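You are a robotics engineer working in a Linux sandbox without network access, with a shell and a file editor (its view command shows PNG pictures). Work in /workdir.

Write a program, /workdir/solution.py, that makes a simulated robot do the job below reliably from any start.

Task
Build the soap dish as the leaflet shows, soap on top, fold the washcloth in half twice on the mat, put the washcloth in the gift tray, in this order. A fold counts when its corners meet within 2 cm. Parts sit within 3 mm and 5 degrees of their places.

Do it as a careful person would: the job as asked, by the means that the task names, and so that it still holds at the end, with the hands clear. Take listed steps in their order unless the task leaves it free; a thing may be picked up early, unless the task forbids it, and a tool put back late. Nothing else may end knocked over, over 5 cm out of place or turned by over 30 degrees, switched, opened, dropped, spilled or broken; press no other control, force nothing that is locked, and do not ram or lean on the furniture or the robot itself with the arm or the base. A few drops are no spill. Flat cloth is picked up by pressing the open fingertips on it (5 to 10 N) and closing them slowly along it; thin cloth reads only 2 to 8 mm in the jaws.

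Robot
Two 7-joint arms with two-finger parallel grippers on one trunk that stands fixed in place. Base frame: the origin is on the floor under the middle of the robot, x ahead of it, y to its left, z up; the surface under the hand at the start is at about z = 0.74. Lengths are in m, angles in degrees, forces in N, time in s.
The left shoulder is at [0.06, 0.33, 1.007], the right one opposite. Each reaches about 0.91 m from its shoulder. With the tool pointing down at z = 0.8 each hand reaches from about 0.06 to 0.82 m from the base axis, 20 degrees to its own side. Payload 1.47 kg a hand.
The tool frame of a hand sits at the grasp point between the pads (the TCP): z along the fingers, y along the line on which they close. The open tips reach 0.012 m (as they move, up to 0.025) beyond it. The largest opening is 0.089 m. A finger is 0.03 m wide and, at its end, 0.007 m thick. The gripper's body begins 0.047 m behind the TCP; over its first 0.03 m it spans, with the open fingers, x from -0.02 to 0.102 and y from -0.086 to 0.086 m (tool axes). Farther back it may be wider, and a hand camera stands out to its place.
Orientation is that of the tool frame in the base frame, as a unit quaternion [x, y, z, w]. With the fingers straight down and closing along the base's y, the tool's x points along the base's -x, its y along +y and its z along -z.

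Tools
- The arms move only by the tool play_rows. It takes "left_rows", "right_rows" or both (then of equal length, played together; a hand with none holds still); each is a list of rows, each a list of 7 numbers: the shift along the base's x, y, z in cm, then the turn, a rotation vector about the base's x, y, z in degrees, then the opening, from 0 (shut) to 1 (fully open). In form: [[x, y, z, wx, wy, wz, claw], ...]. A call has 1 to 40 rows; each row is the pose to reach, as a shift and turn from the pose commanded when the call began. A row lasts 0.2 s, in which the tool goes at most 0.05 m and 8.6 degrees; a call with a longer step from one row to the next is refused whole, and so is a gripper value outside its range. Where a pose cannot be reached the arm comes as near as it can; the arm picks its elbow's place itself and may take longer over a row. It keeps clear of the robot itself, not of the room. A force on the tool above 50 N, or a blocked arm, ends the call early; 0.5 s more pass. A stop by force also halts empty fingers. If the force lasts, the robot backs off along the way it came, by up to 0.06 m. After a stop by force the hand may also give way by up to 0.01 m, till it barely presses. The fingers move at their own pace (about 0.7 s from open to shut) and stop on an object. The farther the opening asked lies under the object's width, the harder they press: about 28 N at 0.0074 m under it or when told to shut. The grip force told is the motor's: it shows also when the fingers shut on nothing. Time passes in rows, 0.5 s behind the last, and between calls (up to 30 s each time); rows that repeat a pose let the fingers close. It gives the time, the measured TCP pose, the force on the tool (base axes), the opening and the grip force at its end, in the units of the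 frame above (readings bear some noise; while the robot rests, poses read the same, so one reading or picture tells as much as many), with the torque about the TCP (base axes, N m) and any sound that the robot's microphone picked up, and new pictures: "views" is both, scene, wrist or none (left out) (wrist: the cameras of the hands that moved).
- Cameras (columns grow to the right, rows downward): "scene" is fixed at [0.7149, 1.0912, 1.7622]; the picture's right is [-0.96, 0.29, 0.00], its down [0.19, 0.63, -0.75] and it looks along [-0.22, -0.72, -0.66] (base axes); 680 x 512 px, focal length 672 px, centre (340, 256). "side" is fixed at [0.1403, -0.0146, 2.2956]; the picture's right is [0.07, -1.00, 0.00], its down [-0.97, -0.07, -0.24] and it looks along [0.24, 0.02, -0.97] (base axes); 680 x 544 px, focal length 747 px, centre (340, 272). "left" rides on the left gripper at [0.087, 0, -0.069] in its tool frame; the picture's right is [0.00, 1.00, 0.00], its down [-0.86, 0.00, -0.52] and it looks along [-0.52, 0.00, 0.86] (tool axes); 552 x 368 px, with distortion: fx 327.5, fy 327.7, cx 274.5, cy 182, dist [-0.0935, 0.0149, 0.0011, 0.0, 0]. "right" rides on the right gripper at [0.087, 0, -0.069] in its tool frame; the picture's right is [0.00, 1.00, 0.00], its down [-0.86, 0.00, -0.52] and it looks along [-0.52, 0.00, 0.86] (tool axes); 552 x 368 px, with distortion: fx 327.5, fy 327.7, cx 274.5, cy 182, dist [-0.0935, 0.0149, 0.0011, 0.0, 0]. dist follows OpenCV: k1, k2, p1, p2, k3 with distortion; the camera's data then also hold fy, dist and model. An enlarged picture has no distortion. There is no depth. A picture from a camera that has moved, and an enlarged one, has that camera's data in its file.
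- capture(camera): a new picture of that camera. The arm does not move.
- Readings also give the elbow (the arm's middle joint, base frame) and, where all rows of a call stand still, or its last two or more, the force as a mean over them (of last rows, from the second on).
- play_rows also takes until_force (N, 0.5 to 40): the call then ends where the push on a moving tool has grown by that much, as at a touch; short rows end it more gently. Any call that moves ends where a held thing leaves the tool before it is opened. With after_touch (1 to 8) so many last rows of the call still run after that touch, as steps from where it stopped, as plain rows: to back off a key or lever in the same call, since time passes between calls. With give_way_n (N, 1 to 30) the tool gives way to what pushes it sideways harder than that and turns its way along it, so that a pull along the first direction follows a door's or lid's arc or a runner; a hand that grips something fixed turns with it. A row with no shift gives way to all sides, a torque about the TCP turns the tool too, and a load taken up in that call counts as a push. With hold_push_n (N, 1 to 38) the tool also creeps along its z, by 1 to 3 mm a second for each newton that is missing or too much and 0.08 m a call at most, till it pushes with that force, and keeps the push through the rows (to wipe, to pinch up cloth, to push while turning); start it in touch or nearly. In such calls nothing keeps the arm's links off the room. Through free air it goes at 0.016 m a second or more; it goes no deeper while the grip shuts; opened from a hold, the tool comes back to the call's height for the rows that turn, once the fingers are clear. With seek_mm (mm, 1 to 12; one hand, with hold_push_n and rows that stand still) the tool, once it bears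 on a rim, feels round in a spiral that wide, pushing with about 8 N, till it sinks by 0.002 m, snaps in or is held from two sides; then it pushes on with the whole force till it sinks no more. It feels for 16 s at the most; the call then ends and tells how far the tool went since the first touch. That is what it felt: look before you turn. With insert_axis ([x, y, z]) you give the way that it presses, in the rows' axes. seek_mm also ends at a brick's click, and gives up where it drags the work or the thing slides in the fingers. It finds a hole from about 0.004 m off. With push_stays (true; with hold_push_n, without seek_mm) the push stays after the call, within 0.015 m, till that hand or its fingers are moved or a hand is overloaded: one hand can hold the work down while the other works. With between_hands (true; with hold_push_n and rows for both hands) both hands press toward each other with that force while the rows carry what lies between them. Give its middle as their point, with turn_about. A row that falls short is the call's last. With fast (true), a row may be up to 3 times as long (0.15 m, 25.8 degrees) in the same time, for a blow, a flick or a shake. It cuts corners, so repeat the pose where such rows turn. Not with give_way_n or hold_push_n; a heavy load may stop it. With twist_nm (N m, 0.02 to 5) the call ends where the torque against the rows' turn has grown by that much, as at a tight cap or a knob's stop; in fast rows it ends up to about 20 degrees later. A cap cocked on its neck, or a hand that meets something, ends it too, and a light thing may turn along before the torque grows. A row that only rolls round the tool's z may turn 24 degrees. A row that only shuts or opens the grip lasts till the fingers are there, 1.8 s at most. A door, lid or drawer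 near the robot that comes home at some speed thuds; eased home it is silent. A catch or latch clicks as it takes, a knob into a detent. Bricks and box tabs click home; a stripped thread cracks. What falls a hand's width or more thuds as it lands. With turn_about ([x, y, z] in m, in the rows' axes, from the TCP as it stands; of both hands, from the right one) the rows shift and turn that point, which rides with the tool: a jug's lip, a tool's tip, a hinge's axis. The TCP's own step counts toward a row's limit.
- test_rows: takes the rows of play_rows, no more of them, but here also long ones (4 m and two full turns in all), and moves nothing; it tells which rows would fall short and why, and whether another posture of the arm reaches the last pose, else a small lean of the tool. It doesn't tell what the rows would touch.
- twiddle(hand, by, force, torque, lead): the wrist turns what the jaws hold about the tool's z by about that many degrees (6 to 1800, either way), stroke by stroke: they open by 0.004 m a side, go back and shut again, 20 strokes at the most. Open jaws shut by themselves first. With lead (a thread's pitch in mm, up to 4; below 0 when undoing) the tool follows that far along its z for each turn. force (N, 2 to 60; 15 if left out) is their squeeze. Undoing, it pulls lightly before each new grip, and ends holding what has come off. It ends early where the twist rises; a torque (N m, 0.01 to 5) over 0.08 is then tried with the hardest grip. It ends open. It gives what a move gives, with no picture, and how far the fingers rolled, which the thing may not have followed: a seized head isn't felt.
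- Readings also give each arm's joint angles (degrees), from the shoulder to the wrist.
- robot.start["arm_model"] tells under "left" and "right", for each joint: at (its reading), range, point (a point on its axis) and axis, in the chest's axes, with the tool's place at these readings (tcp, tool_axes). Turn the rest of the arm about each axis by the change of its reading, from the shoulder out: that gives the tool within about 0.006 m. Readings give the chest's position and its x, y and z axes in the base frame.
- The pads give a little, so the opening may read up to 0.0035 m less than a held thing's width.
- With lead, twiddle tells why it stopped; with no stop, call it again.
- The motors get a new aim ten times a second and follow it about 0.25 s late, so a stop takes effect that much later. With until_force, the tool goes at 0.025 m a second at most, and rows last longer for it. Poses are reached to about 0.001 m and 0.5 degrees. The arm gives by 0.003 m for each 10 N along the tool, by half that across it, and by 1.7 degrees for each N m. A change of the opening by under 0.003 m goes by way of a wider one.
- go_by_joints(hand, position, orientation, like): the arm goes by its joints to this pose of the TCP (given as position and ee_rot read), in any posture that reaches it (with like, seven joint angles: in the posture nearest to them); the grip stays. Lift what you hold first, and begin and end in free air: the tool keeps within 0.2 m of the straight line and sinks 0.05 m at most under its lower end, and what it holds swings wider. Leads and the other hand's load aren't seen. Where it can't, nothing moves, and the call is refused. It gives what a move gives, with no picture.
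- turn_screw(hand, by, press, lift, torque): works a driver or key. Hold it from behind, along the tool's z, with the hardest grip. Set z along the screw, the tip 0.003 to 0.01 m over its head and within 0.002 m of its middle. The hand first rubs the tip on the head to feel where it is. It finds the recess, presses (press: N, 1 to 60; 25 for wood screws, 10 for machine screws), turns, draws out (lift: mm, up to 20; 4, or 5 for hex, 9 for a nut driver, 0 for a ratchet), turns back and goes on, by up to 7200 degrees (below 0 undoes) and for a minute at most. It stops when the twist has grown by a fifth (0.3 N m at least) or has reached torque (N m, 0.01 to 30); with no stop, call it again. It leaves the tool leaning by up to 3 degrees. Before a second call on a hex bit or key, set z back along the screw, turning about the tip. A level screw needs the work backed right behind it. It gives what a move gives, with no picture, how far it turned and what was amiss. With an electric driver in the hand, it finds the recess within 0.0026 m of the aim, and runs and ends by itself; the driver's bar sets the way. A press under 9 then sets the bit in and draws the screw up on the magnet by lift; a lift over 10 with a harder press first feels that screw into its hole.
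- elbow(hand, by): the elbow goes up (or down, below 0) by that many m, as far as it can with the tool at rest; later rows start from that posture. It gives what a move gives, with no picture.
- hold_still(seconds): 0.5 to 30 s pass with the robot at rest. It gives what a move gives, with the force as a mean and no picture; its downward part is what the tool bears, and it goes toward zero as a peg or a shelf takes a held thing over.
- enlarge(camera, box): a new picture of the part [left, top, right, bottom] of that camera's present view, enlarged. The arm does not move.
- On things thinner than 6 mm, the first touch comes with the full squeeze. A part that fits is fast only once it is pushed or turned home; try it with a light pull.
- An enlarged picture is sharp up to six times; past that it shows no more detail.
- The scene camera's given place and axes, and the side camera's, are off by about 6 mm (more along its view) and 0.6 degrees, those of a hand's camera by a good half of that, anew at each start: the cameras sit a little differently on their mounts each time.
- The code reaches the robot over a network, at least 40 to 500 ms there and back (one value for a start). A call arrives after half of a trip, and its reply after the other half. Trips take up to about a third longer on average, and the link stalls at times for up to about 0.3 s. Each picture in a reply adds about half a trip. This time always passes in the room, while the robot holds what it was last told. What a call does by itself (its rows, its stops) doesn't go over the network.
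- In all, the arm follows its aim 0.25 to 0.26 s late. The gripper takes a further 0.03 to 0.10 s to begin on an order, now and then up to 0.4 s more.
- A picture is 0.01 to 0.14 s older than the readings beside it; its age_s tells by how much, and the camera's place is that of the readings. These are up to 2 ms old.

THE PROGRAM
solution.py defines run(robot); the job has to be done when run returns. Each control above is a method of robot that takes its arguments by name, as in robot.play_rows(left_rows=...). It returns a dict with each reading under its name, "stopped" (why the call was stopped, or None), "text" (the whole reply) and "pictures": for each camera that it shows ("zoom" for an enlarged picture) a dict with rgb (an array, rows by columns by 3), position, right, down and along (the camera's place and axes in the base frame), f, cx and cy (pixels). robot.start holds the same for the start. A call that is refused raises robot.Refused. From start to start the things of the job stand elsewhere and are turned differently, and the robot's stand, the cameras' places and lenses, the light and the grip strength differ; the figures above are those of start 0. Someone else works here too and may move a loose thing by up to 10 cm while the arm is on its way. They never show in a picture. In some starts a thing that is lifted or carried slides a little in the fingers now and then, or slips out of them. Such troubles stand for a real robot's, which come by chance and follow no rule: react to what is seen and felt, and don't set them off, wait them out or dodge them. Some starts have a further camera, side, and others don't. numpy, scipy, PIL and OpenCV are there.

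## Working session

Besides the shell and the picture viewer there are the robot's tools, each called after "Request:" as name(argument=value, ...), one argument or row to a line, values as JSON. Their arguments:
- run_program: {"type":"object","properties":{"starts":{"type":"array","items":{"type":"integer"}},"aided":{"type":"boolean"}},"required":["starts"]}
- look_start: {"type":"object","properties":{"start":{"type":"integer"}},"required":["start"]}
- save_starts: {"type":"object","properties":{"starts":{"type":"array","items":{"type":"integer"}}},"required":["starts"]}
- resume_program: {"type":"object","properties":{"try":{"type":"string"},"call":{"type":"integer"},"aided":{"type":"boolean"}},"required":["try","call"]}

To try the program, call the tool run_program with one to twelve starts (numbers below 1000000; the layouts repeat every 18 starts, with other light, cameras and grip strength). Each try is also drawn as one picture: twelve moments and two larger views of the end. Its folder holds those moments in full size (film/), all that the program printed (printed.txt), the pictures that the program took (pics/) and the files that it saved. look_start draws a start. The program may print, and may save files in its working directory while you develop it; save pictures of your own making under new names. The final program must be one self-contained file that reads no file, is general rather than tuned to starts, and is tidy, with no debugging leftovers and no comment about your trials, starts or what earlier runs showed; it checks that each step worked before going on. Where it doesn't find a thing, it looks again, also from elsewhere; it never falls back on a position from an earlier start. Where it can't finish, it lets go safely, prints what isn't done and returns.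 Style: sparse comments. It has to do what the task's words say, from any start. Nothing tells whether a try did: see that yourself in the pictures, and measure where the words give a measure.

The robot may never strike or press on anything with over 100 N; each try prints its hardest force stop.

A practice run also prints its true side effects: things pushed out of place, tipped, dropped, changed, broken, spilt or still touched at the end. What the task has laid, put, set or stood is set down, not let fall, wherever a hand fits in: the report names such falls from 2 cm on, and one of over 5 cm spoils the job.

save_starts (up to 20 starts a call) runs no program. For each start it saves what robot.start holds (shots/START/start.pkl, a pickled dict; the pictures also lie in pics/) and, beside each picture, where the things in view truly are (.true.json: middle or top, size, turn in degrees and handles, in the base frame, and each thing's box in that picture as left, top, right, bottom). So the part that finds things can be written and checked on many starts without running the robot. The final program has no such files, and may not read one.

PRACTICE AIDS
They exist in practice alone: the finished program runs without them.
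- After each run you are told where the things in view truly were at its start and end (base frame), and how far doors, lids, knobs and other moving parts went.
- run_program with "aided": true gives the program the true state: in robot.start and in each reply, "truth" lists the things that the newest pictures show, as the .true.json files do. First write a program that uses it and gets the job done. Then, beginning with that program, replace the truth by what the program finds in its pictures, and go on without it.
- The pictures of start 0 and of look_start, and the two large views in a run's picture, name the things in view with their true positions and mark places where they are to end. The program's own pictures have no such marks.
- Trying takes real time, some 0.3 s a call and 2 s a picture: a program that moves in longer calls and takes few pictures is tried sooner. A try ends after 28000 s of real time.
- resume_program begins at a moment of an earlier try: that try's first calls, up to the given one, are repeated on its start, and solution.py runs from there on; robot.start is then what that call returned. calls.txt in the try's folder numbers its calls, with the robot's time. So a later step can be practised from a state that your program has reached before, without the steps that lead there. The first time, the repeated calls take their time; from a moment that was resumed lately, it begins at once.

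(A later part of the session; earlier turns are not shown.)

```bash
cd /workdir && cat src/00_head.py src/10_motion.py src/20_camera.py
```

```text
"""Builds the slatted soap dish, folds the washcloth twice on the mat and lays it in the gift tray."""
import itertools
import math
from dataclasses import dataclass, replace

import cv2
import numpy as np
from scipy import ndimage, optimize
from scipy.spatial.transform import Rotation

HANDS = ("left", "right")
SIDE = {"left": 1, "right": -1}
SHOULDER = {"left": np.array([0.06, 0.33, 1.007]), "right": np.array([0.06, -0.33, 1.007])}
MAX_OPEN = 0.089
TOOL_DOWN = Rotation.from_quat([0, 1, 0, 0])
UP = np.array([0.0, 0.0, 1.0])


class Failed(Exception):
    pass


def unit(v):
    v = np.asarray(v, float)
    return v / (np.linalg.norm(v) + 1e-12)


def dist(a, b):
    return float(np.linalg.norm(np.asarray(a)[:2] - np.asarray(b)[:2]))


def heading(deg):
    return np.array([math.cos(math.radians(deg)), math.sin(math.radians(deg))])


def bearing(v):
    return math.degrees(math.atan2(v[1], v[0]))


def wrap(deg, period=360):
    return (deg + period / 2) % period - period / 2


def perp(v):
    return np.array([-v[1], v[0]])


def at(xy, z):
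    return np.array([xy[0], xy[1], z], float)
# ---------------------------------------------------------------- motion

def tip_length(width):
    """How far the fingertips reach beyond the TCP at this opening."""
    return math.sqrt(0.055 ** 2 - (width / 2 - 0.0082) ** 2) - 0.030


@dataclass
class Pose:
    """A TCP pose. At yaw 0 the camera is on the robot's side; lean tips the fingers that way, in degrees."""
    p: np.ndarray
    yaw: float
    lean: tuple = (0.0, 0.0)
    width: float = None

    @property
    def rot(self):
        swing = Rotation.from_rotvec([self.lean[1], -self.lean[0], 0], degrees=True)
        return swing * Rotation.from_euler("z", self.yaw, degrees=True) * TOOL_DOWN

    @property
    def axes(self):
        return self.rot.as_matrix()

    def shifted(self, d, **changes):
        return replace(self, p=self.p + np.asarray(d, float), **changes)

    def raised(self, dz, **changes):
        return self.shifted(UP * dz, **changes)

    def level(self, z, **changes):
        return replace(self, p=at(self.p, z), **changes)

    @staticmethod
    def of(p, rot):
        z = rot.apply(UP)
        lean = unit(z[:2]) * math.degrees(math.acos(np.clip(-z[2], -1, 1)))
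        swing = Rotation.from_rotvec([lean[1], -lean[0], 0], degrees=True)
        return Pose(np.array(p, float), bearing(-(swing.inv() * rot).apply([1, 0, 0])), tuple(lean))


def azimuth(hand, p):
    return bearing(np.asarray(p)[:2] - SHOULDER[hand][:2])


def wrist_turn(hand, pose):
    """0 to 360; the last joint's stops lie near both ends."""
    return (pose.yaw - azimuth(hand, pose.p)) % 360


def stretch(hand, pose):
    """Distance from shoulder to wrist; the arm is straight at 0.649."""
    z = pose.axes[:, 2]
    flange = pose.p - 0.247 * z - SHOULDER[hand]
    return float(np.linalg.norm(flange - 0.076 * unit(flange - z * (flange @ z))))


def within_reach(hand, pose, toward=None, most=40):
    """The pose leaned outward (or along toward) just enough to be reached, with its fingertips in place."""
    out = unit(pose.p[:2] - SHOULDER[hand][:2])
    if toward is not None:
        out = unit(toward) * np.sign(np.dot(toward, out))
    tip = pose.p + 0.025 * pose.axes[:, 2]
    for angle in range(0, most + 1, 2):
        leaned = replace(pose, lean=tuple(np.add(pose.lean, out * angle)))
        leaned.p = tip - 0.025 * leaned.axes[:, 2]
        if stretch(hand, leaned) < 0.634:
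            return leaned
    return None


class Arms:
    def __init__(self, robot):
        self.robot = robot
        self.last = robot.start
        self.width = {h: min(self.opening(h), MAX_OPEN) for h in HANDS}
        self.aim = {h: self.pose(h) for h in HANDS}

    def call(self, name, **args):
        reply = getattr(self.robot, name)(**args)
        if "left_position" in reply:
            self.last = reply
        return reply

    def pose(self, hand):
        pose = Pose.of(self.last[hand + "_position"], Rotation.from_quat(self.last[hand + "_ee_rot"]))
        return replace(pose, width=self.width[hand])

    def opening(self, hand):
        return self.last[hand + "_grip_width"]

    def force(self, hand):
        return np.array(self.last.get(hand + "_mean force", self.last[hand + "_force"]))

    def _unwound(self, hand, poses):
        """The present aim and the given poses, with yaws that do not turn over the last joint's stops."""
        now = replace(self.aim[hand], width=self.width[hand])
        turn = 180 + SIDE[hand] * self.last[hand + "_joint angles"][6]
        offset = wrap(turn - wrist_turn(hand, now))
        path = [replace(now, yaw=turn - offset + azimuth(hand, now.p))]
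        for pose in poses:
            step = wrap(pose.yaw - path[-1].yaw)
            turn = path[-1].yaw + step - azimuth(hand, pose.p) + offset
            if abs(step) > 25 and not 8 < turn < 352:
                step -= 360 * np.sign(turn - 180)
            path.append(replace(pose, yaw=path[-1].yaw + step,
                                width=path[-1].width if pose.width is None else pose.width))
        return path

    def _steps(self, paths, step, turn):
        """Cuts the paths into rows; hands that move together pass their waypoints together."""
        paths = {h: self._unwound(h, poses) for h, poses in paths.items()}
        out = {h: [] for h in paths}
        for i in range(1, len(next(iter(paths.values())))):
            n = 1
            for path in paths.values():
                a, b = path[i - 1], path[i]
                angle = abs(b.yaw - a.yaw) + dist(a.lean, b.lean)
                n = max(n, math.ceil(np.linalg.norm(b.p - a.p) / step), math.ceil(angle / turn))
            for h, path in paths.items():
                a, b = path[i - 1], path[i]
                for t in np.arange(1, n + 1) / n:
                    out[h].append(Pose(a.p + t * (b.p - a.p), a.yaw + t * (b.yaw - a.yaw),
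                                       tuple(np.add(a.lean, t * np.subtract(b.lean, a.lean))),
                                       a.width + t * (b.width - a.width)))
        return out

    def _rows(self, hand, poses):
        now = self.aim[hand]
        back = now.rot.inv()
        return [[*map(float, (q.p - now.p) * 100), *map(float, (q.rot * back).as_rotvec(degrees=True)),
                 float(np.clip(q.width / MAX_OPEN, 0, 1))] for q in poses]

    def play(self, steps, **options):
        count = len(next(iter(steps.values())))
        for part in np.array_split(np.arange(count), math.ceil(count / 40)):
            rows = {h + "_rows": self._rows(h, [poses[i] for i in part]) for h, poses in steps.items()}
            reply = self.call("play_rows", **rows, **options)
            for h, poses in steps.items():
                self.aim[h] = poses[part[-1]]
                self.width[h] = self.aim[h].width
                if reply["stopped"] or "hold_push_n" in options or not self.arrived(h):
                    self.aim[h] = self.pose(h)
            if reply["stopped"]:
                break
        return reply

    def arrived(self, hand, goal=None, within=0.009):
        now, goal = self.pose(hand), goal or self.aim[hand]
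        return np.linalg.norm(now.p - goal.p) < within and (now.rot * goal.rot.inv()).magnitude() < 6 * within

    def raise_elbow(self, hand):
        """Brings the elbow back up where it has swung far to one side."""
        pose = self.pose(hand)
        line = unit(pose.p - 0.247 * pose.axes[:, 2] - SHOULDER[hand])
        elbow, up = (unit(v - line * (v @ line)) for v in (self.last[hand + "_elbow"] - SHOULDER[hand], UP))
        if elbow @ up < math.cos(math.radians(38)):
            self.call("elbow", hand=hand, by=0.15)
            note("elbow", hand, math.degrees(math.acos(elbow @ up)), self.last[hand + "_joint angles"])  # DEV

    def move(self, hand, *poses, **options):
        return self.move_all({hand: poses}, **options)

    def move_all(self, paths, step=0.04, turn=7.5, **options):
        return self.play(self._steps(paths, step, turn), **options)

    def can_follow(self, paths):
        steps = self._steps(paths, 0.15, 45)
        text = self.call("test_rows", **{h + "_rows": self._rows(h, q) for h, q in steps.items()})["text"]
        return "fall short" not in text

    def grip(self, widths, rows=1, **options):
        return self.move_all({h: [replace(self.aim[h], width=w)] * rows for h, w in widths.items()}, **options)

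    def settle(self, hand, goal, within=0.0004, tries=4):
        """Takes out the arm's play by small steps."""
        for _ in range(tries):
            now, aim = self.pose(hand), self.aim[hand]
            turn = goal.rot * now.rot.inv()
            if np.linalg.norm((goal.p - now.p) * [1, 1, 0.4]) < within and turn.magnitude() < within * 15:
                break
            self.move(hand, Pose.of(aim.p + 0.85 * (goal.p - now.p), turn * aim.rot))
# ---------------------------------------------------------------- pictures

CAMERA_AT = np.array([0.087, 0.0, -0.069])
CAMERA_TILT = 31.2


class View:
    """A picture with its camera; mount is the correction (shift, turn) to the camera's stated place."""

    def __init__(self, picture, mount, cast, width):
        self.rgb = np.ascontiguousarray(picture["rgb"])
        self.stated = np.array(picture["position"], float), Rotation.from_matrix(
            np.array([picture["right"], picture["down"], picture["along"]], float).T).as_matrix()
        self.k = np.array([[picture["f"], 0, picture["cx"]], [0, picture.get("fy", picture["f"]), picture["cy"]], [0, 0, 1]])
        self.dist = np.array(picture.get("dist", np.zeros(5)), float)
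        self.log = cv2.GaussianBlur(np.log(self.rgb.astype(np.float32) + 25), (0, 0), 0.6)
        self.remount(mount)
        self.clear = np.ones(self.rgb.shape[:2], np.uint8)
        self._mask_fingers(width)
        smooth = cv2.GaussianBlur(self.rgb.astype(np.float32), (0, 0), 0.7)
        red, yellow = np.moveaxis(chroma(smooth) - cast, -1, 0)
        self.warm = ramp(red + yellow, 0.1, 0.24) * ramp(red, -0.1, -0.04) * ramp(smooth[..., 0], 30, 50)
        self.green = ramp(yellow - red, 0.14, 0.28) * ramp(-red, 0.07, 0.14) * ramp(smooth[..., 1], 15, 30)
        self.bright = ramp(smooth[..., 1], 115, 165)

    def remount(self, mount):
        origin, axes = self.stated
        self.origin = origin + axes @ mount[:3]
        self.axes = axes @ Rotation.from_rotvec(mount[3:]).as_matrix()

    def _mask_fingers(self, width):
        turn = Rotation.from_euler("y", -CAMERA_TILT, degrees=True).apply([[0, 1, 0], [-1, 0, 0], [0, 0, 1]])
        for side in (-1, 1):
            for near, far, thick in ((tip_length(width) + 0.002, -0.018, 0.012), (-0.018, -0.04, 0.03)):
                box = np.array(list(itertools.product((-0.018, 0.018), side * (width / 2 + np.array([-0.003, thick])), (near, far))))
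                px = self._pixels((box - CAMERA_AT) @ turn.T)
                cv2.fillConvexPoly(self.clear, cv2.convexHull(px.astype(np.int32)), 0)

    def _pixels(self, q):
        depth = np.maximum(q[..., 2], 1e-3)
        x, y = np.clip(q[..., 0] / depth, -2, 2), np.clip(q[..., 1] / depth, -2, 2)
        k1, k2, p1, p2, k3 = self.dist
        r = x * x + y * y
        s = 1 + r * (k1 + r * (k2 + r * k3))
        u = x * s + 2 * p1 * x * y + p2 * (r + 2 * x * x)
        v = y * s + p1 * (r + 2 * y * y) + 2 * p2 * x * y
        return np.stack([self.k[0, 0] * u + self.k[0, 2], self.k[1, 1] * v + self.k[1, 2]], -1) - 0.5

    def project(self, points):
        return self._pixels((np.asarray(points, float) - self.origin) @ self.axes)

    def on_plane(self, pixels, z):
        flat = cv2.undistortPoints(np.reshape(pixels, (-1, 1, 2)) + 0.5, self.k, self.dist)[:, 0]
        rays = np.c_[flat, np.ones(len(flat))] @ self.axes.T
        return self.origin + rays * ((z - self.origin[2]) / rays[:, 2:])

    def sample(self, image, pixels):
        px = np.asarray(pixels, np.float32)
        return cv2.remap(image, px[..., 0], px[..., 1], cv2.INTER_LINEAR, borderValue=0)

    def sees(self, points, margin=3):
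        u, v = np.moveaxis(np.rint(self.project(points)).astype(int), -1, 0)
        rows, cols = self.clear.shape
        inside = (u >= margin) & (u < cols - margin) & (v >= margin) & (v < rows - margin)
        return inside & (self.clear[np.clip(v, 0, rows - 1), np.clip(u, 0, cols - 1)] > 0)


class Plan:
    """A view drawn on a level plane; columns run along x, rows along y."""

    def __init__(self, view, centre, half, z, cell=0.001):
        self.view, self.cell, self.z = view, cell, z
        half = np.broadcast_to(half, 2)
        self.corner = np.asarray(centre)[:2] - half
        x, y = np.meshgrid(*(self.corner[i] + cell * np.arange(int(2 * half[i] / cell)) for i in range(2)))
        self.points = np.stack([x, y, np.full_like(x, z)], -1)
        self.pixels = view.project(self.points)
        self.seen = view.sees(self.points)
        self.warm, self.green, bright = (self.sample(image) for image in (view.warm, view.green, view.bright))
        grey = np.maximum(self.seen - self.warm - self.green, 0)
        self.pale, self.dark = grey * bright, grey * (1 - bright)

    def sample(self, image):
        return self.view.sample(np.float32(image), self.pixels) * self.seen

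    def xy(self, cells):
        return self.corner + np.asarray(cells, float) * self.cell

    def cells(self, xy):
        return (np.asarray(xy)[..., :2] - self.corner) / self.cell


def chroma(rgb):
    """Logs of red over green and of green over blue."""
    log = np.log(rgb.astype(np.float32) + 2)
    return log[..., :2] - log[..., 1:]


def cast_of(rgb):
    """The chroma that this camera gives to grey."""
    rgb = cv2.blur(rgb, (5, 5))[::3, ::3].reshape(-1, 3)
    tints, cast = chroma(rgb[(rgb.max(1) < 250) & (rgb[:, 1] > 50)]), np.array([0, 0.03])
    for radius in (0.2, 0.12, 0.09, 0.09):
        near = tints[np.linalg.norm(tints - cast, axis=1) < radius]
        cast = np.median(near, 0) if len(near) else cast
    return cast


def ramp(x, low, high):
    return np.clip((x - low) / (high - low), 0, 1).astype(np.float32)


def viewing_pose(hand, target, height, turn=180):
    """A pose whose camera looks down on the target, as steeply as the arm's reach allows."""
    az = azimuth(hand, target)
    for back in np.arange(0, 0.4, 0.02):
        eye = at(np.asarray(target)[:2] - back * heading(az), target[2] + height)
        sight = unit(target - eye)
        up = at(-heading(az + turn), 0)
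        up = unit(up - sight * (up @ sight))
        axes = Rotation.from_matrix(np.array([up, np.cross(sight, up), sight]).T) * Rotation.from_euler(
            "y", CAMERA_TILT - 8, degrees=True)
        pose = Pose.of(eye - axes.apply(CAMERA_AT), axes)
        if stretch(hand, pose) < 0.62:
            break
    return pose
```

```bash
cd /workdir && cat src/25_fitting.py src/30_finding.py src/40_workplace.py
```

```text
# ---------------------------------------------------------------- fitting known shapes

@dataclass
class Spot:
    """The middle of a thing's top face and the heading of its own x."""
    p: np.ndarray
    yaw: float
    score: float = 0.0
    size: tuple = None

    @property
    def frame(self):
        return self.p, Rotation.from_euler("z", self.yaw, degrees=True).as_matrix()

    def point(self, along, across=0.0, up=0.0):
        return self.p + self.frame[1] @ [along, across, up]

    def local(self, xy):
        return (np.asarray(xy)[..., :2] - self.p[:2]) @ self.frame[1][:2, :2]

    def outside(self, xy, size):
        """Signed distance from a rectangle of that size."""
        over = np.abs(self.local(xy)) - np.asarray(size[:2]) / 2
        return np.linalg.norm(np.maximum(over, 0), axis=-1) + np.minimum(over.max(-1), 0)


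def rim(corners, z=0.0, spacing=0.002):
    """Rows of point and outward normal along a top face's edges; the face lies to the left of the way round."""
    rows = []
    for a, b in zip(corners, np.roll(corners, -1, 0)):
        n = max(1, round(dist(a, b) / spacing))
        rows += [[*(a + (b - a) * t), z, *-perp(unit(b - a)), 0] for t in (np.arange(n) + 0.5) / n]
    return np.array(rows)


def rectangle(size, centre=(0, 0)):
    return np.array([[1, 1], [-1, 1], [-1, -1], [1, -1]]) * np.asarray(size[:2]) / 2 + centre


def in_sight(view, shape, spot, boxes):
    """The shape's points that none of the boxes, each a spot and a size, hides."""
    points = spot.p + shape[:, :3] @ spot.frame[1].T
    keep = np.ones(len(shape), bool)
    for box, size in boxes:
        eye, ends = ((q - box.point(0, 0, -size[2] / 2)) @ box.frame[1] for q in (view.origin, points))
        walls = np.array([(side * (np.array(size) / 2 + 0.0012) - eye) / (ends - eye + 1e-9) for side in (-1, 1)])
        keep &= walls.min(0).max(1) > np.minimum(walls.max(0).min(1), 1)
    return shape[keep]


def edge_strength(slope, walled):
    """A wall in sight is darker than the top face; elsewhere any change of colour counts."""
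    return np.where(walled, np.maximum(-slope.mean(-1), 0), np.sqrt((slope ** 2).mean(-1)))


def search_edges(view, shape, guess, span, turns, heights=(0,)):
    """The best place for the shape within span of the guess, among these turns and heights."""
    cell = max(np.linalg.norm(view.origin - guess.p) / view.k[0, 0], span / 25)
    plan = Plan(view, guess.p, np.linalg.norm(shape[:, :2], axis=1).max() + span + 0.02, guess.p[2], cell)
    image = cv2.GaussianBlur(view.sample(view.log, plan.pixels), (0, 0), 0.7)
    slope_y, slope_x = (g * plan.seen[..., None] for g in np.gradient(image, axis=(0, 1)))
    steps = np.arange(-round(span / cell), round(span / cell) + 1)
    shifts = np.stack(np.meshgrid(steps, steps), -1).reshape(-1, 2)
    directions = [heading(guess.yaw + 15 * k) for k in range(24)]
    maps = np.zeros((2, 24, *plan.seen.shape), np.float32)
    best, drawn = replace(guess, score=-1), set()
    for turn, height in itertools.product(turns, heights):
        origin, axes = Spot(guess.p + UP * height, guess.yaw + turn).frame
        points, normals = origin + shape[:, :3] @ axes.T, shape[:, 3:] @ axes.T
        rays = points - view.origin
        walled = ((normals * rays).sum(1) < -0.02).astype(int)
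        facing = (normals[:, :2] @ np.transpose(directions)).argmax(1)
        for w, k in set(zip(walled, facing)) - drawn:
            maps[w, k] = np.tanh(edge_strength(slope_x * directions[k][0] + slope_y * directions[k][1], w) / 0.08)
            drawn.add((w, k))
        cells = np.rint(plan.cells(view.origin + rays * (plan.z - view.origin[2]) / rays[:, 2:])).astype(int)
        index = np.ravel_multi_index((walled, facing, cells[:, 1], cells[:, 0]), maps.shape, mode="clip")
        scores = maps.take(index + (shifts @ [1, maps.shape[3]])[:, None], mode="clip").mean(1)
        scores /= max(view.sees(points).mean(), 0.4)
        if scores.max() > best.score:
            best = Spot(guess.p + at(shifts[scores.argmax()] * cell, height), guess.yaw + turn, float(scores.max()))
    return best


def edge_score(view, shape, frame):
    origin, axes = frame
    points, normals = origin + shape[:, :3] @ axes.T, shape[:, 3:] @ axes.T
    outer, inner = (view.sample(view.log, view.project(points + d * normals)[None])[0] for d in (0.0007, -0.0007))
    strength = edge_strength(outer - inner, (normals * (points - view.origin)).sum(1) < -0.02)
    return float((np.tanh(strength / 0.2) * view.sees(points)).mean())


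def find_edges(view, shape, frame, reach):
    """For the shape's points in sight: the nearest edge in the picture, its normal and its weight."""
    origin, axes = frame
    points, normals = origin + shape[:, :3] @ axes.T, shape[:, 3:] @ axes.T
    keep = view.sees(points, 6)
    points, normals = points[keep], normals[keep]
    if not keep.any():
        return shape[keep], np.zeros((0, 2)), np.zeros((0, 2)), np.zeros(0)
    pixels = view.project(points)
    along = view.project(points + 0.001 * np.cross(axes[:, 2], normals)) - pixels
    across = along[:, ::-1] * [1, -1] / np.linalg.norm(along, axis=1, keepdims=True)
    across *= np.sign((across * (view.project(points + 0.001 * normals) - pixels)).sum(1, keepdims=True))
    steps = np.arange(-reach, reach + 0.01, 0.25)
    probe = pixels[:, None] + across[:, None] * steps[:, None]
    slope = (view.sample(view.log, probe + 0.7 * across[:, None]) - view.sample(view.log, probe - 0.7 * across[:, None])) / 1.4
    strength = edge_strength(slope, ((normals * (points - view.origin)).sum(1) < -0.02)[:, None])
    peaks = (strength >= ndimage.maximum_filter1d(strength, 3, axis=1)) & (np.abs(steps) < reach - 0.1)
    weights = np.tanh(strength / 0.06) * peaks
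    k = (weights * np.exp(-0.5 * (steps / reach) ** 2)).argmax(1)
    return shape[keep], pixels + across * steps[k, None], across, weights[np.arange(len(k)), k]


def fit_edges(views, shape, frame_of, sigma, with_mount=False, reaches=(3, 2, 1.5), firsts=None):
    """Least squares on frame_of's arguments, which start at 0; gives them and how well the edges bear them out."""
    n = len(sigma)
    sigma = np.r_[sigma, [0.004] * 3 + [0.005] * 3] if with_mount else np.asarray(sigma)

    def errors(x):
        if with_mount:
            for view in views:
                view.remount(x[n:] * sigma[n:])
        origin, axes = frame_of(*(x * sigma)[:n])
        return np.concatenate([((view.project(origin + rows[:, :3] @ axes.T) - pixels) * across).sum(1)
                               for view, (rows, pixels, across, _) in zip(views, found)])

    x = np.zeros(len(sigma))
    for reach in reaches:
        frames = firsts or [frame_of(*(x * sigma)[:n])] * len(views)
        found, firsts = [find_edges(view, shape, frame, reach) for view, frame in zip(views, frames)], None
        weight = np.concatenate([f[3] for f in found])
        for scale in (8, 2, 1, 0.7, 0.7):
            e = errors(x)
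            slopes = np.array([(errors(x + d) - e) / 0.01 for d in 0.01 * np.eye(len(x))])
            w = 0.3 * weight / (1 + (e / scale) ** 2)
            x = x - np.linalg.solve((slopes * w) @ slopes.T + np.eye(len(x)), slopes @ (w * e) + x)
        e = errors(x)
    return x * sigma, float((weight * (np.abs(e) < 1)).sum() / max(len(weight), 0.3 * len(shape)))


def fit_spot(views, shape, guess, height=1e-5, **options):
    def moved(x, y, z, turn):
        return Spot(guess.p + [x, y, z], guess.yaw + turn)

    x, support = fit_edges(views, shape, lambda *x: moved(*x).frame, [0.01, 0.01, height, 5], **options)
    return replace(moved(*x[:4]), score=support), x[4:]


def box_means(image, cell, yaws, size, centre=(0, 0), hole=None):
    """For each yaw, the map's mean under a rectangle laid round each cell."""
    half = int((math.hypot(*size[:2]) / 2 + math.hypot(*centre)) / cell) + 1
    grid = np.stack(np.meshgrid(*[np.arange(-half, half + 1) * cell] * 2), -1)
    means = []
    for yaw in yaws:
        box = Spot(Spot(np.zeros(3), yaw).point(*centre), yaw)
        kernel = ramp(box.outside(grid, size), cell / 2, -cell / 2)
        if hole is not None:
            kernel -= ramp(box.outside(grid, hole), cell / 2, -cell / 2)
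        means.append(cv2.filter2D(np.float32(image), -1, kernel / kernel.sum(), borderType=cv2.BORDER_REPLICATE))
    return np.array(means)
# ---------------------------------------------------------------- the things of the job

TABLE_Z, MAT_Z = 0.740, 0.742
MAT = (0.35, 0.35)
TRAY = (0.334, 0.210, 0.024)
BIG_BAY, DISH_BAY = 0.064, -0.101
DISH = (0.160, 0.100, 0.016)
POCKETS = (-0.065, -0.039, -0.013, 0.013, 0.039, 0.065)
POCKET_DEPTH = 0.0075
SLAT = (0.088, 0.012, 0.017)
TIPPED_SLAT = (0.088, 0.017, 0.012)
SOAP = (0.080, 0.052, 0.026)


def dish_rim():
    side = [(0.073, 0.033)]
    for x in POCKETS[::-1]:
        side += [(x + 0.0067, 0.033), (x + 0.0067, 0.0447), (x - 0.0067, 0.0447), (x - 0.0067, 0.033)]
    side = np.array(side + [(-0.073, 0.033)])
    return np.r_[rim(rectangle(DISH)), rim(np.r_[side, -side][::-1])]


MAT_RIM = rim(rectangle(MAT)[::-1], -0.001, 0.003)
DISH_RIM = dish_rim()
TRAY_RIM = np.concatenate([rim(corners, spacing=0.005) for corners in (
    rectangle(TRAY), rectangle((0.196, 0.2), (BIG_BAY, 0))[::-1], rectangle((0.123, 0.2), (DISH_BAY, 0))[::-1])])
SOAP_RIM = rim(rectangle((0.079, 0.051)), -0.0015)


def grown(size, margin):
    return size[0] + 2 * margin, size[1] + 2 * margin


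def mosaic(views, centre, half, z, cell):
    plan, *others = [Plan(view, centre, half, z, cell) for view in views]
    count = np.maximum(np.sum([p.seen for p in (plan, *others)], 0), 1)
    for name in ("warm", "green", "pale", "dark"):
        setattr(plan, name, sum(getattr(p, name) for p in (plan, *others)) / count)
    plan.seen = np.any([p.seen for p in (plan, *others)], 0)
    return plan


def best_spot(plan, scores, yaws):
    k, row, col = np.unravel_index(scores.argmax(), scores.shape)
    return Spot(at(plan.xy([col, row]), plan.z), float(yaws[k]), float(scores.max()))


def refine(view, shape, guess, span, turn, height=0.001):
    found = search_edges(view, shape, guess, span, np.linspace(-turn, turn, 7))
    return fit_spot([view], shape, found, height)[0]


def best_view(views, shape, spot):
    return max(views, key=lambda view: view.sees(spot.p + shape[:, :3] @ spot.frame[1].T).mean())


def find_mat(views):
    plan = mosaic(views, (0.65, 0), (0.5, 0.8), MAT_Z, 0.005)
    contrast, yaws = plan.dark - plan.pale, np.arange(-42, 45, 3)
    mat = best_spot(plan, box_means(contrast + 0.5 * plan.warm, plan.cell, yaws, MAT)
                    - box_means(contrast, plan.cell, yaws, grown(MAT, 0.03), hole=MAT), yaws)
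    if mat.score < 0.9:
        return None
    return fit_spot(views, MAT_RIM, mat, reaches=(7, 4, 2))[0]


def on_table(mat, xy, margin=0.0):
    """The working area: the table round the mat, short of the leaflet behind it."""
    x, y = np.moveaxis(np.asarray(xy)[..., :2] - mat.p[:2], -1, 0)
    back = np.where(np.abs(y) < 0.33, 0.19, 0.33)
    return (x > -0.21 + margin) & (x < back - margin) & (np.abs(y) < 0.61 - margin)


def find_tray(views, mat):
    """Its x points from the dish's compartment to the big one."""
    plan = mosaic(views, mat.p, (0.4, 0.7), TABLE_Z + TRAY[2], 0.005)
    warm, yaws = plan.warm * on_table(mat, plan.points, -0.04), np.arange(0, 180, 4)
    tray = best_spot(plan, box_means(2 * warm - plan.seen, plan.cell, yaws, TRAY)
                     - box_means(warm, plan.cell, yaws, grown(TRAY, 0.03), hole=grown(TRAY, 0.008)), yaws)
    if tray.score < 0.6:
        return None
    view = best_view(views, TRAY_RIM, tray)
    ways = [refine(view, TRAY_RIM, replace(tray, yaw=tray.yaw + flip), 0.025, 4) for flip in (0, 180)]
    return max(ways, key=lambda way: way.score + search_edges(view, DISH_RIM, dish_in(way), 0.02, (-4, 0, 4)).score)


def dish_in(tray):
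    return Spot(at(tray.point(DISH_BAY), 0.761), tray.yaw + 90)


def find_slats(view, mat, tray, centre, half, cell):
    """Rough places of the slats outside the tray; the cloth may hide part of one."""
    plan = Plan(view, centre, half, 0.756, cell)
    off_tray = tray.outside(plan.points, TRAY) > 0.008
    wood = plan.warm * off_tray * plan.sample(ramp(view.rgb[..., 0], 90, 130))
    body = wood + 0.35 * plan.green - plan.pale - plan.dark
    yaws = np.arange(0, 180, 5)
    scores = box_means(body, cell, yaws, (0.084, 0.010)) - box_means(
        plan.warm * off_tray, cell, yaws, grown(SLAT, 0.022), hole=grown(SLAT, 0.01))
    scores, turns = scores.max(0) * on_table(mat, plan.points), yaws[scores.argmax(0)]
    slats = []
    while scores.max() > 0.48:
        row, col = np.unravel_index(scores.argmax(), scores.shape)
        slat = Spot(at(plan.xy([col, row]), TABLE_Z + SLAT[2] + 0.001), float(turns[row, col]), float(scores.max()), SLAT)
        off = slat.outside(plan.points, SLAT)
        scores[off < 0.012] = 0
        if wood[off < 0].mean() > 0.25:
            slats.append(slat)
            wood[off < 0.005] = 0
    return slats


def disc(radius):
    return cv2.getStructuringElement(cv2.MORPH_ELLIPSE, (2 * round(radius) + 1,) * 2)


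def find_soap(view, centre, half, z):
    """The soap is yellower than the wood, or brighter where it glares, and wider than a slat."""
    plan = Plan(view, centre, half, z, 0.0015)
    wood = plan.warm > 0.9
    if wood.sum() < 500:
        return None
    yellow, level = plan.sample(view.log[..., 1] - view.log[..., 2]), plan.sample(view.log[..., 1])
    orange = yellow > np.median(yellow[wood]) + 0.12 if wood.sum() * plan.cell ** 2 > 0.011 else wood
    soapy = (orange | (level > np.median(level[wood]) + 0.18)) & (cv2.morphologyEx(plan.warm, cv2.MORPH_CLOSE, disc(8)) > 0.5)
    soapy = cv2.morphologyEx(cv2.morphologyEx(np.float32(soapy), cv2.MORPH_CLOSE, disc(3)), cv2.MORPH_OPEN, disc(6))
    soapy += cv2.morphologyEx(np.float32(orange), cv2.MORPH_CLOSE, disc(10)) * soapy
    yaws = np.arange(0, 180, 5)
    soap = best_spot(plan, box_means(soapy, plan.cell, yaws, SOAP) - 0.7 * box_means(
        soapy, plan.cell, yaws, grown(SOAP, 0.014), hole=grown(SOAP, 0.005)), yaws)
    note("soap rough", soap)  # DEV
    if soap.score < 0.75:
        return None
    soap = fit_spot([view], SOAP_RIM, search_edges(view, SOAP_RIM, soap, 0.012, np.arange(-24, 25, 3)), 0.001)[0]
    return soap if soap.score > 0.5 else None
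# ---------------------------------------------------------------- getting about and looking

CRUISE = 0.86
GRIPPER = np.array([[0.115, 0.03, -0.05], [0.115, -0.03, -0.05], [-0.02, 0.09, -0.047], [-0.02, -0.09, -0.047], [0, 0, 0.025]])


def other(hand):
    return HANDS[hand == "left"]


class Workplace(Arms):
    def __init__(self, robot):
        super().__init__(robot)
        self.mount = {h: np.zeros(6) for h in HANDS}
        self.cast = {}
        self.mat = self.tray = None

    def view(self, hand, reply=None):
        picture = (reply or self.call("capture", camera=hand))["pictures"][hand]
        if hand not in self.cast:
            self.cast[hand] = cast_of(picture["rgb"])
        return View(picture, self.mount[hand], self.cast[hand], self.opening(hand))

    def clear_of_leaflet(self, pose):
        x, y, z = (pose.p + GRIPPER @ pose.axes.T - self.mat.p).T
        return not ((x > 0.185 + 0.5 * z) & (np.abs(y) < 0.35) & (z < 0.29)).any()

    def feasible(self, hand, pose):
        return (stretch(hand, pose) < 0.636 and 22 < wrist_turn(hand, pose) < 338
                and SIDE[hand] * pose.p[1] > -0.3 and self.clear_of_leaflet(pose))

    def parking(self, hand):
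        aside = max(0.36, 0.42 + SIDE[hand] * self.mat.p[1])
        return Pose(np.array([0.38, SIDE[hand] * aside, 1.0]), 180 + SIDE[hand] * 10, width=MAX_OPEN)

    def travel(self, goals, **options):
        """Takes empty hands over everything on the table to these poses; an idle hand makes room."""
        for hand in HANDS:
            if hand not in goals and not self.arrived(hand, self.parking(hand), 0.03):
                self.travel_all({hand: self.parking(hand)})
        return self.travel_all(goals, **options)

    def travel_all(self, goals, **options):
        for hand in goals:
            self.raise_elbow(hand)
        for attempt in range(3):
            paths = {}
            for hand, goal in goals.items():
                now = self.aim[hand]
                floor = CRUISE if dist(now.p, goal.p) > 0.03 or abs(wrap(now.yaw - goal.yaw)) > 20 else 0
                paths[hand] = [now.level(max(now.p[2], floor), width=None), goal.level(max(goal.p[2], floor)), goal, goal]
            reply = self.move_all(paths, step=0.07, turn=20, fast=True, **options)
            short = [hand for hand, goal in goals.items() if not self.arrived(hand, goal, 0.03 if goal.p[2] > 0.9 else 0.009)]
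            if not short:
                return reply
            note("short", short, reply["stopped"], [(self.pose(h), goals[h], self.last[h + "_joint angles"]) for h in short])  # DEV
            if attempt:
                for hand in short:
                    self.change_posture(hand, goals[hand])
        raise Failed(f"the {short[0]} arm does not get to {np.round(goals[short[0]].p, 2)}")

    def change_posture(self, hand, goal):
        self.move(hand, self.aim[hand].level(max(self.aim[hand].p[2], 0.93)))
        goal = goal.level(max(goal.p[2], 0.93))
        try:
            self.call("go_by_joints", hand=hand, position=goal.p.tolist(), orientation=goal.rot.as_quat().tolist(),
                      like=[0, 10, 0, 110, 0, 55, SIDE[hand] * (wrist_turn(hand, goal) - 180)])
        except self.robot.Refused:
            return
        self.aim[hand] = self.pose(hand)

    def look_from(self, hand, pose):
        return self.view(hand, self.travel({hand: pose}, views="wrist"))

    def look(self, hand, target, height, turn=180):
        for lift in np.arange(0, 0.3, 0.04):
            pose = viewing_pose(hand, at(target, TABLE_Z), height + lift, turn)
            if self.clear_of_leaflet(pose):
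                break
        return self.look_from(hand, replace(pose, width=MAX_OPEN))

    def locate_mat(self):
        views = {h: [] for h in HANDS}
        for x, y, height in ((0.62, 0.22, 0.52), (0.7, 0.3, 0.56), (0.52, 0.3, 0.56)):
            poses = {h: viewing_pose(h, np.array([x, SIDE[h] * (y + 0.04), TABLE_Z]), height) for h in HANDS}
            reply = self.travel({h: replace(pose, width=MAX_OPEN) for h, pose in poses.items()}, views="wrist")
            for hand in HANDS:
                views[hand].append(self.view(hand, reply))
            self.mat = find_mat(views["left"] + views["right"])
            if self.mat:
                return views
        raise Failed("the mat is nowhere to be seen")

    def locate_tray(self, views=()):
        """Finds the tray roughly, then from above its middle."""
        guess = find_tray(views, self.mat) if views else self.tray
        for offset in ((0, -0.3), (0.05, -0.1), (-0.05, -0.38), (0.1, -0.35), (0, 0.1)):
            for _ in range(2):
                target = guess.p if guess else self.mat.point(*offset)
                guess = find_tray([self.look("right", target, 0.42)], self.mat)
                note("tray", guess)  # DEV
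                if not guess:
                    break
                if guess.score > 0.5 and dist(guess.p, target) < 0.07:
                    self.tray = guess
                    return
            guess = None
        raise Failed("the gift tray is nowhere to be seen")

    def round_views(self, hand, spot, z):
        """Pictures with the tool over the spot, a quarter turn apart."""
        poses = [within_reach(hand, Pose(at(spot.p, z), spot.yaw + 90 * k, width=MAX_OPEN)) for k in range(4)]
        poses = sorted((p for p in poses if p and self.feasible(hand, p)), key=lambda p: wrist_turn(hand, p))
        return [self.look_from(hand, pose) for pose in poses]

    def calibrate(self, hand, views, shape, guess, height, span):
        """Finds how the camera sits on its mount, from views of one known shape."""
        singles = [fit_spot([v], shape, search_edges(v, shape, guess, span, np.arange(-6, 7, 1.5), np.linspace(-1, 1, 5) * height),
                            height / 2 + 1e-5)[0] for v in views]
        note("singles", singles)  # DEV
        good = [(v, s) for v, s in zip(views, singles) if s.score > 0.45]
        if len(good) < 2:
            return None
        views, singles = zip(*good)
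        spot, mount = fit_spot(views, shape, replace(singles[0], p=at(singles[0].p, guess.p[2])), height / 8 + 1e-5,
                               with_mount=True, firsts=[s.frame for s in singles], reaches=(1.5, 1.5, 1.5))
        note("calibrated", hand, spot, np.round(mount * 1000, 1))  # DEV
        if spot.score < 0.4:
            return None
        self.mount[hand] = mount
        return spot

    def calibrate_left(self, views):
        for along, across in ((-0.175, 0.175), (0.1, 0.175)):
            views = views + self.round_views("left", Spot(self.mat.point(along, across), self.mat.yaw), 0.88)
            mat = self.calibrate("left", views, MAT_RIM, self.mat, 0, 0.018)
            if mat:
                self.mat = mat
                return
        raise Failed("the left camera does not make out the mat's edges")

    def lower(self, hand, goal, force=6, step=0.004):
        """Goes there slowly; tells whether it touched something on the way."""
        for _ in range(3):
            rest = self.force(hand)
            reply = self.move(hand, goal, step=step, until_force=force)
            if not reply["stopped"]:
                return False
            if "force" not in reply["stopped"] or np.linalg.norm(self.force(hand) - rest) > 0.45 * force:
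                return True
        return True
```

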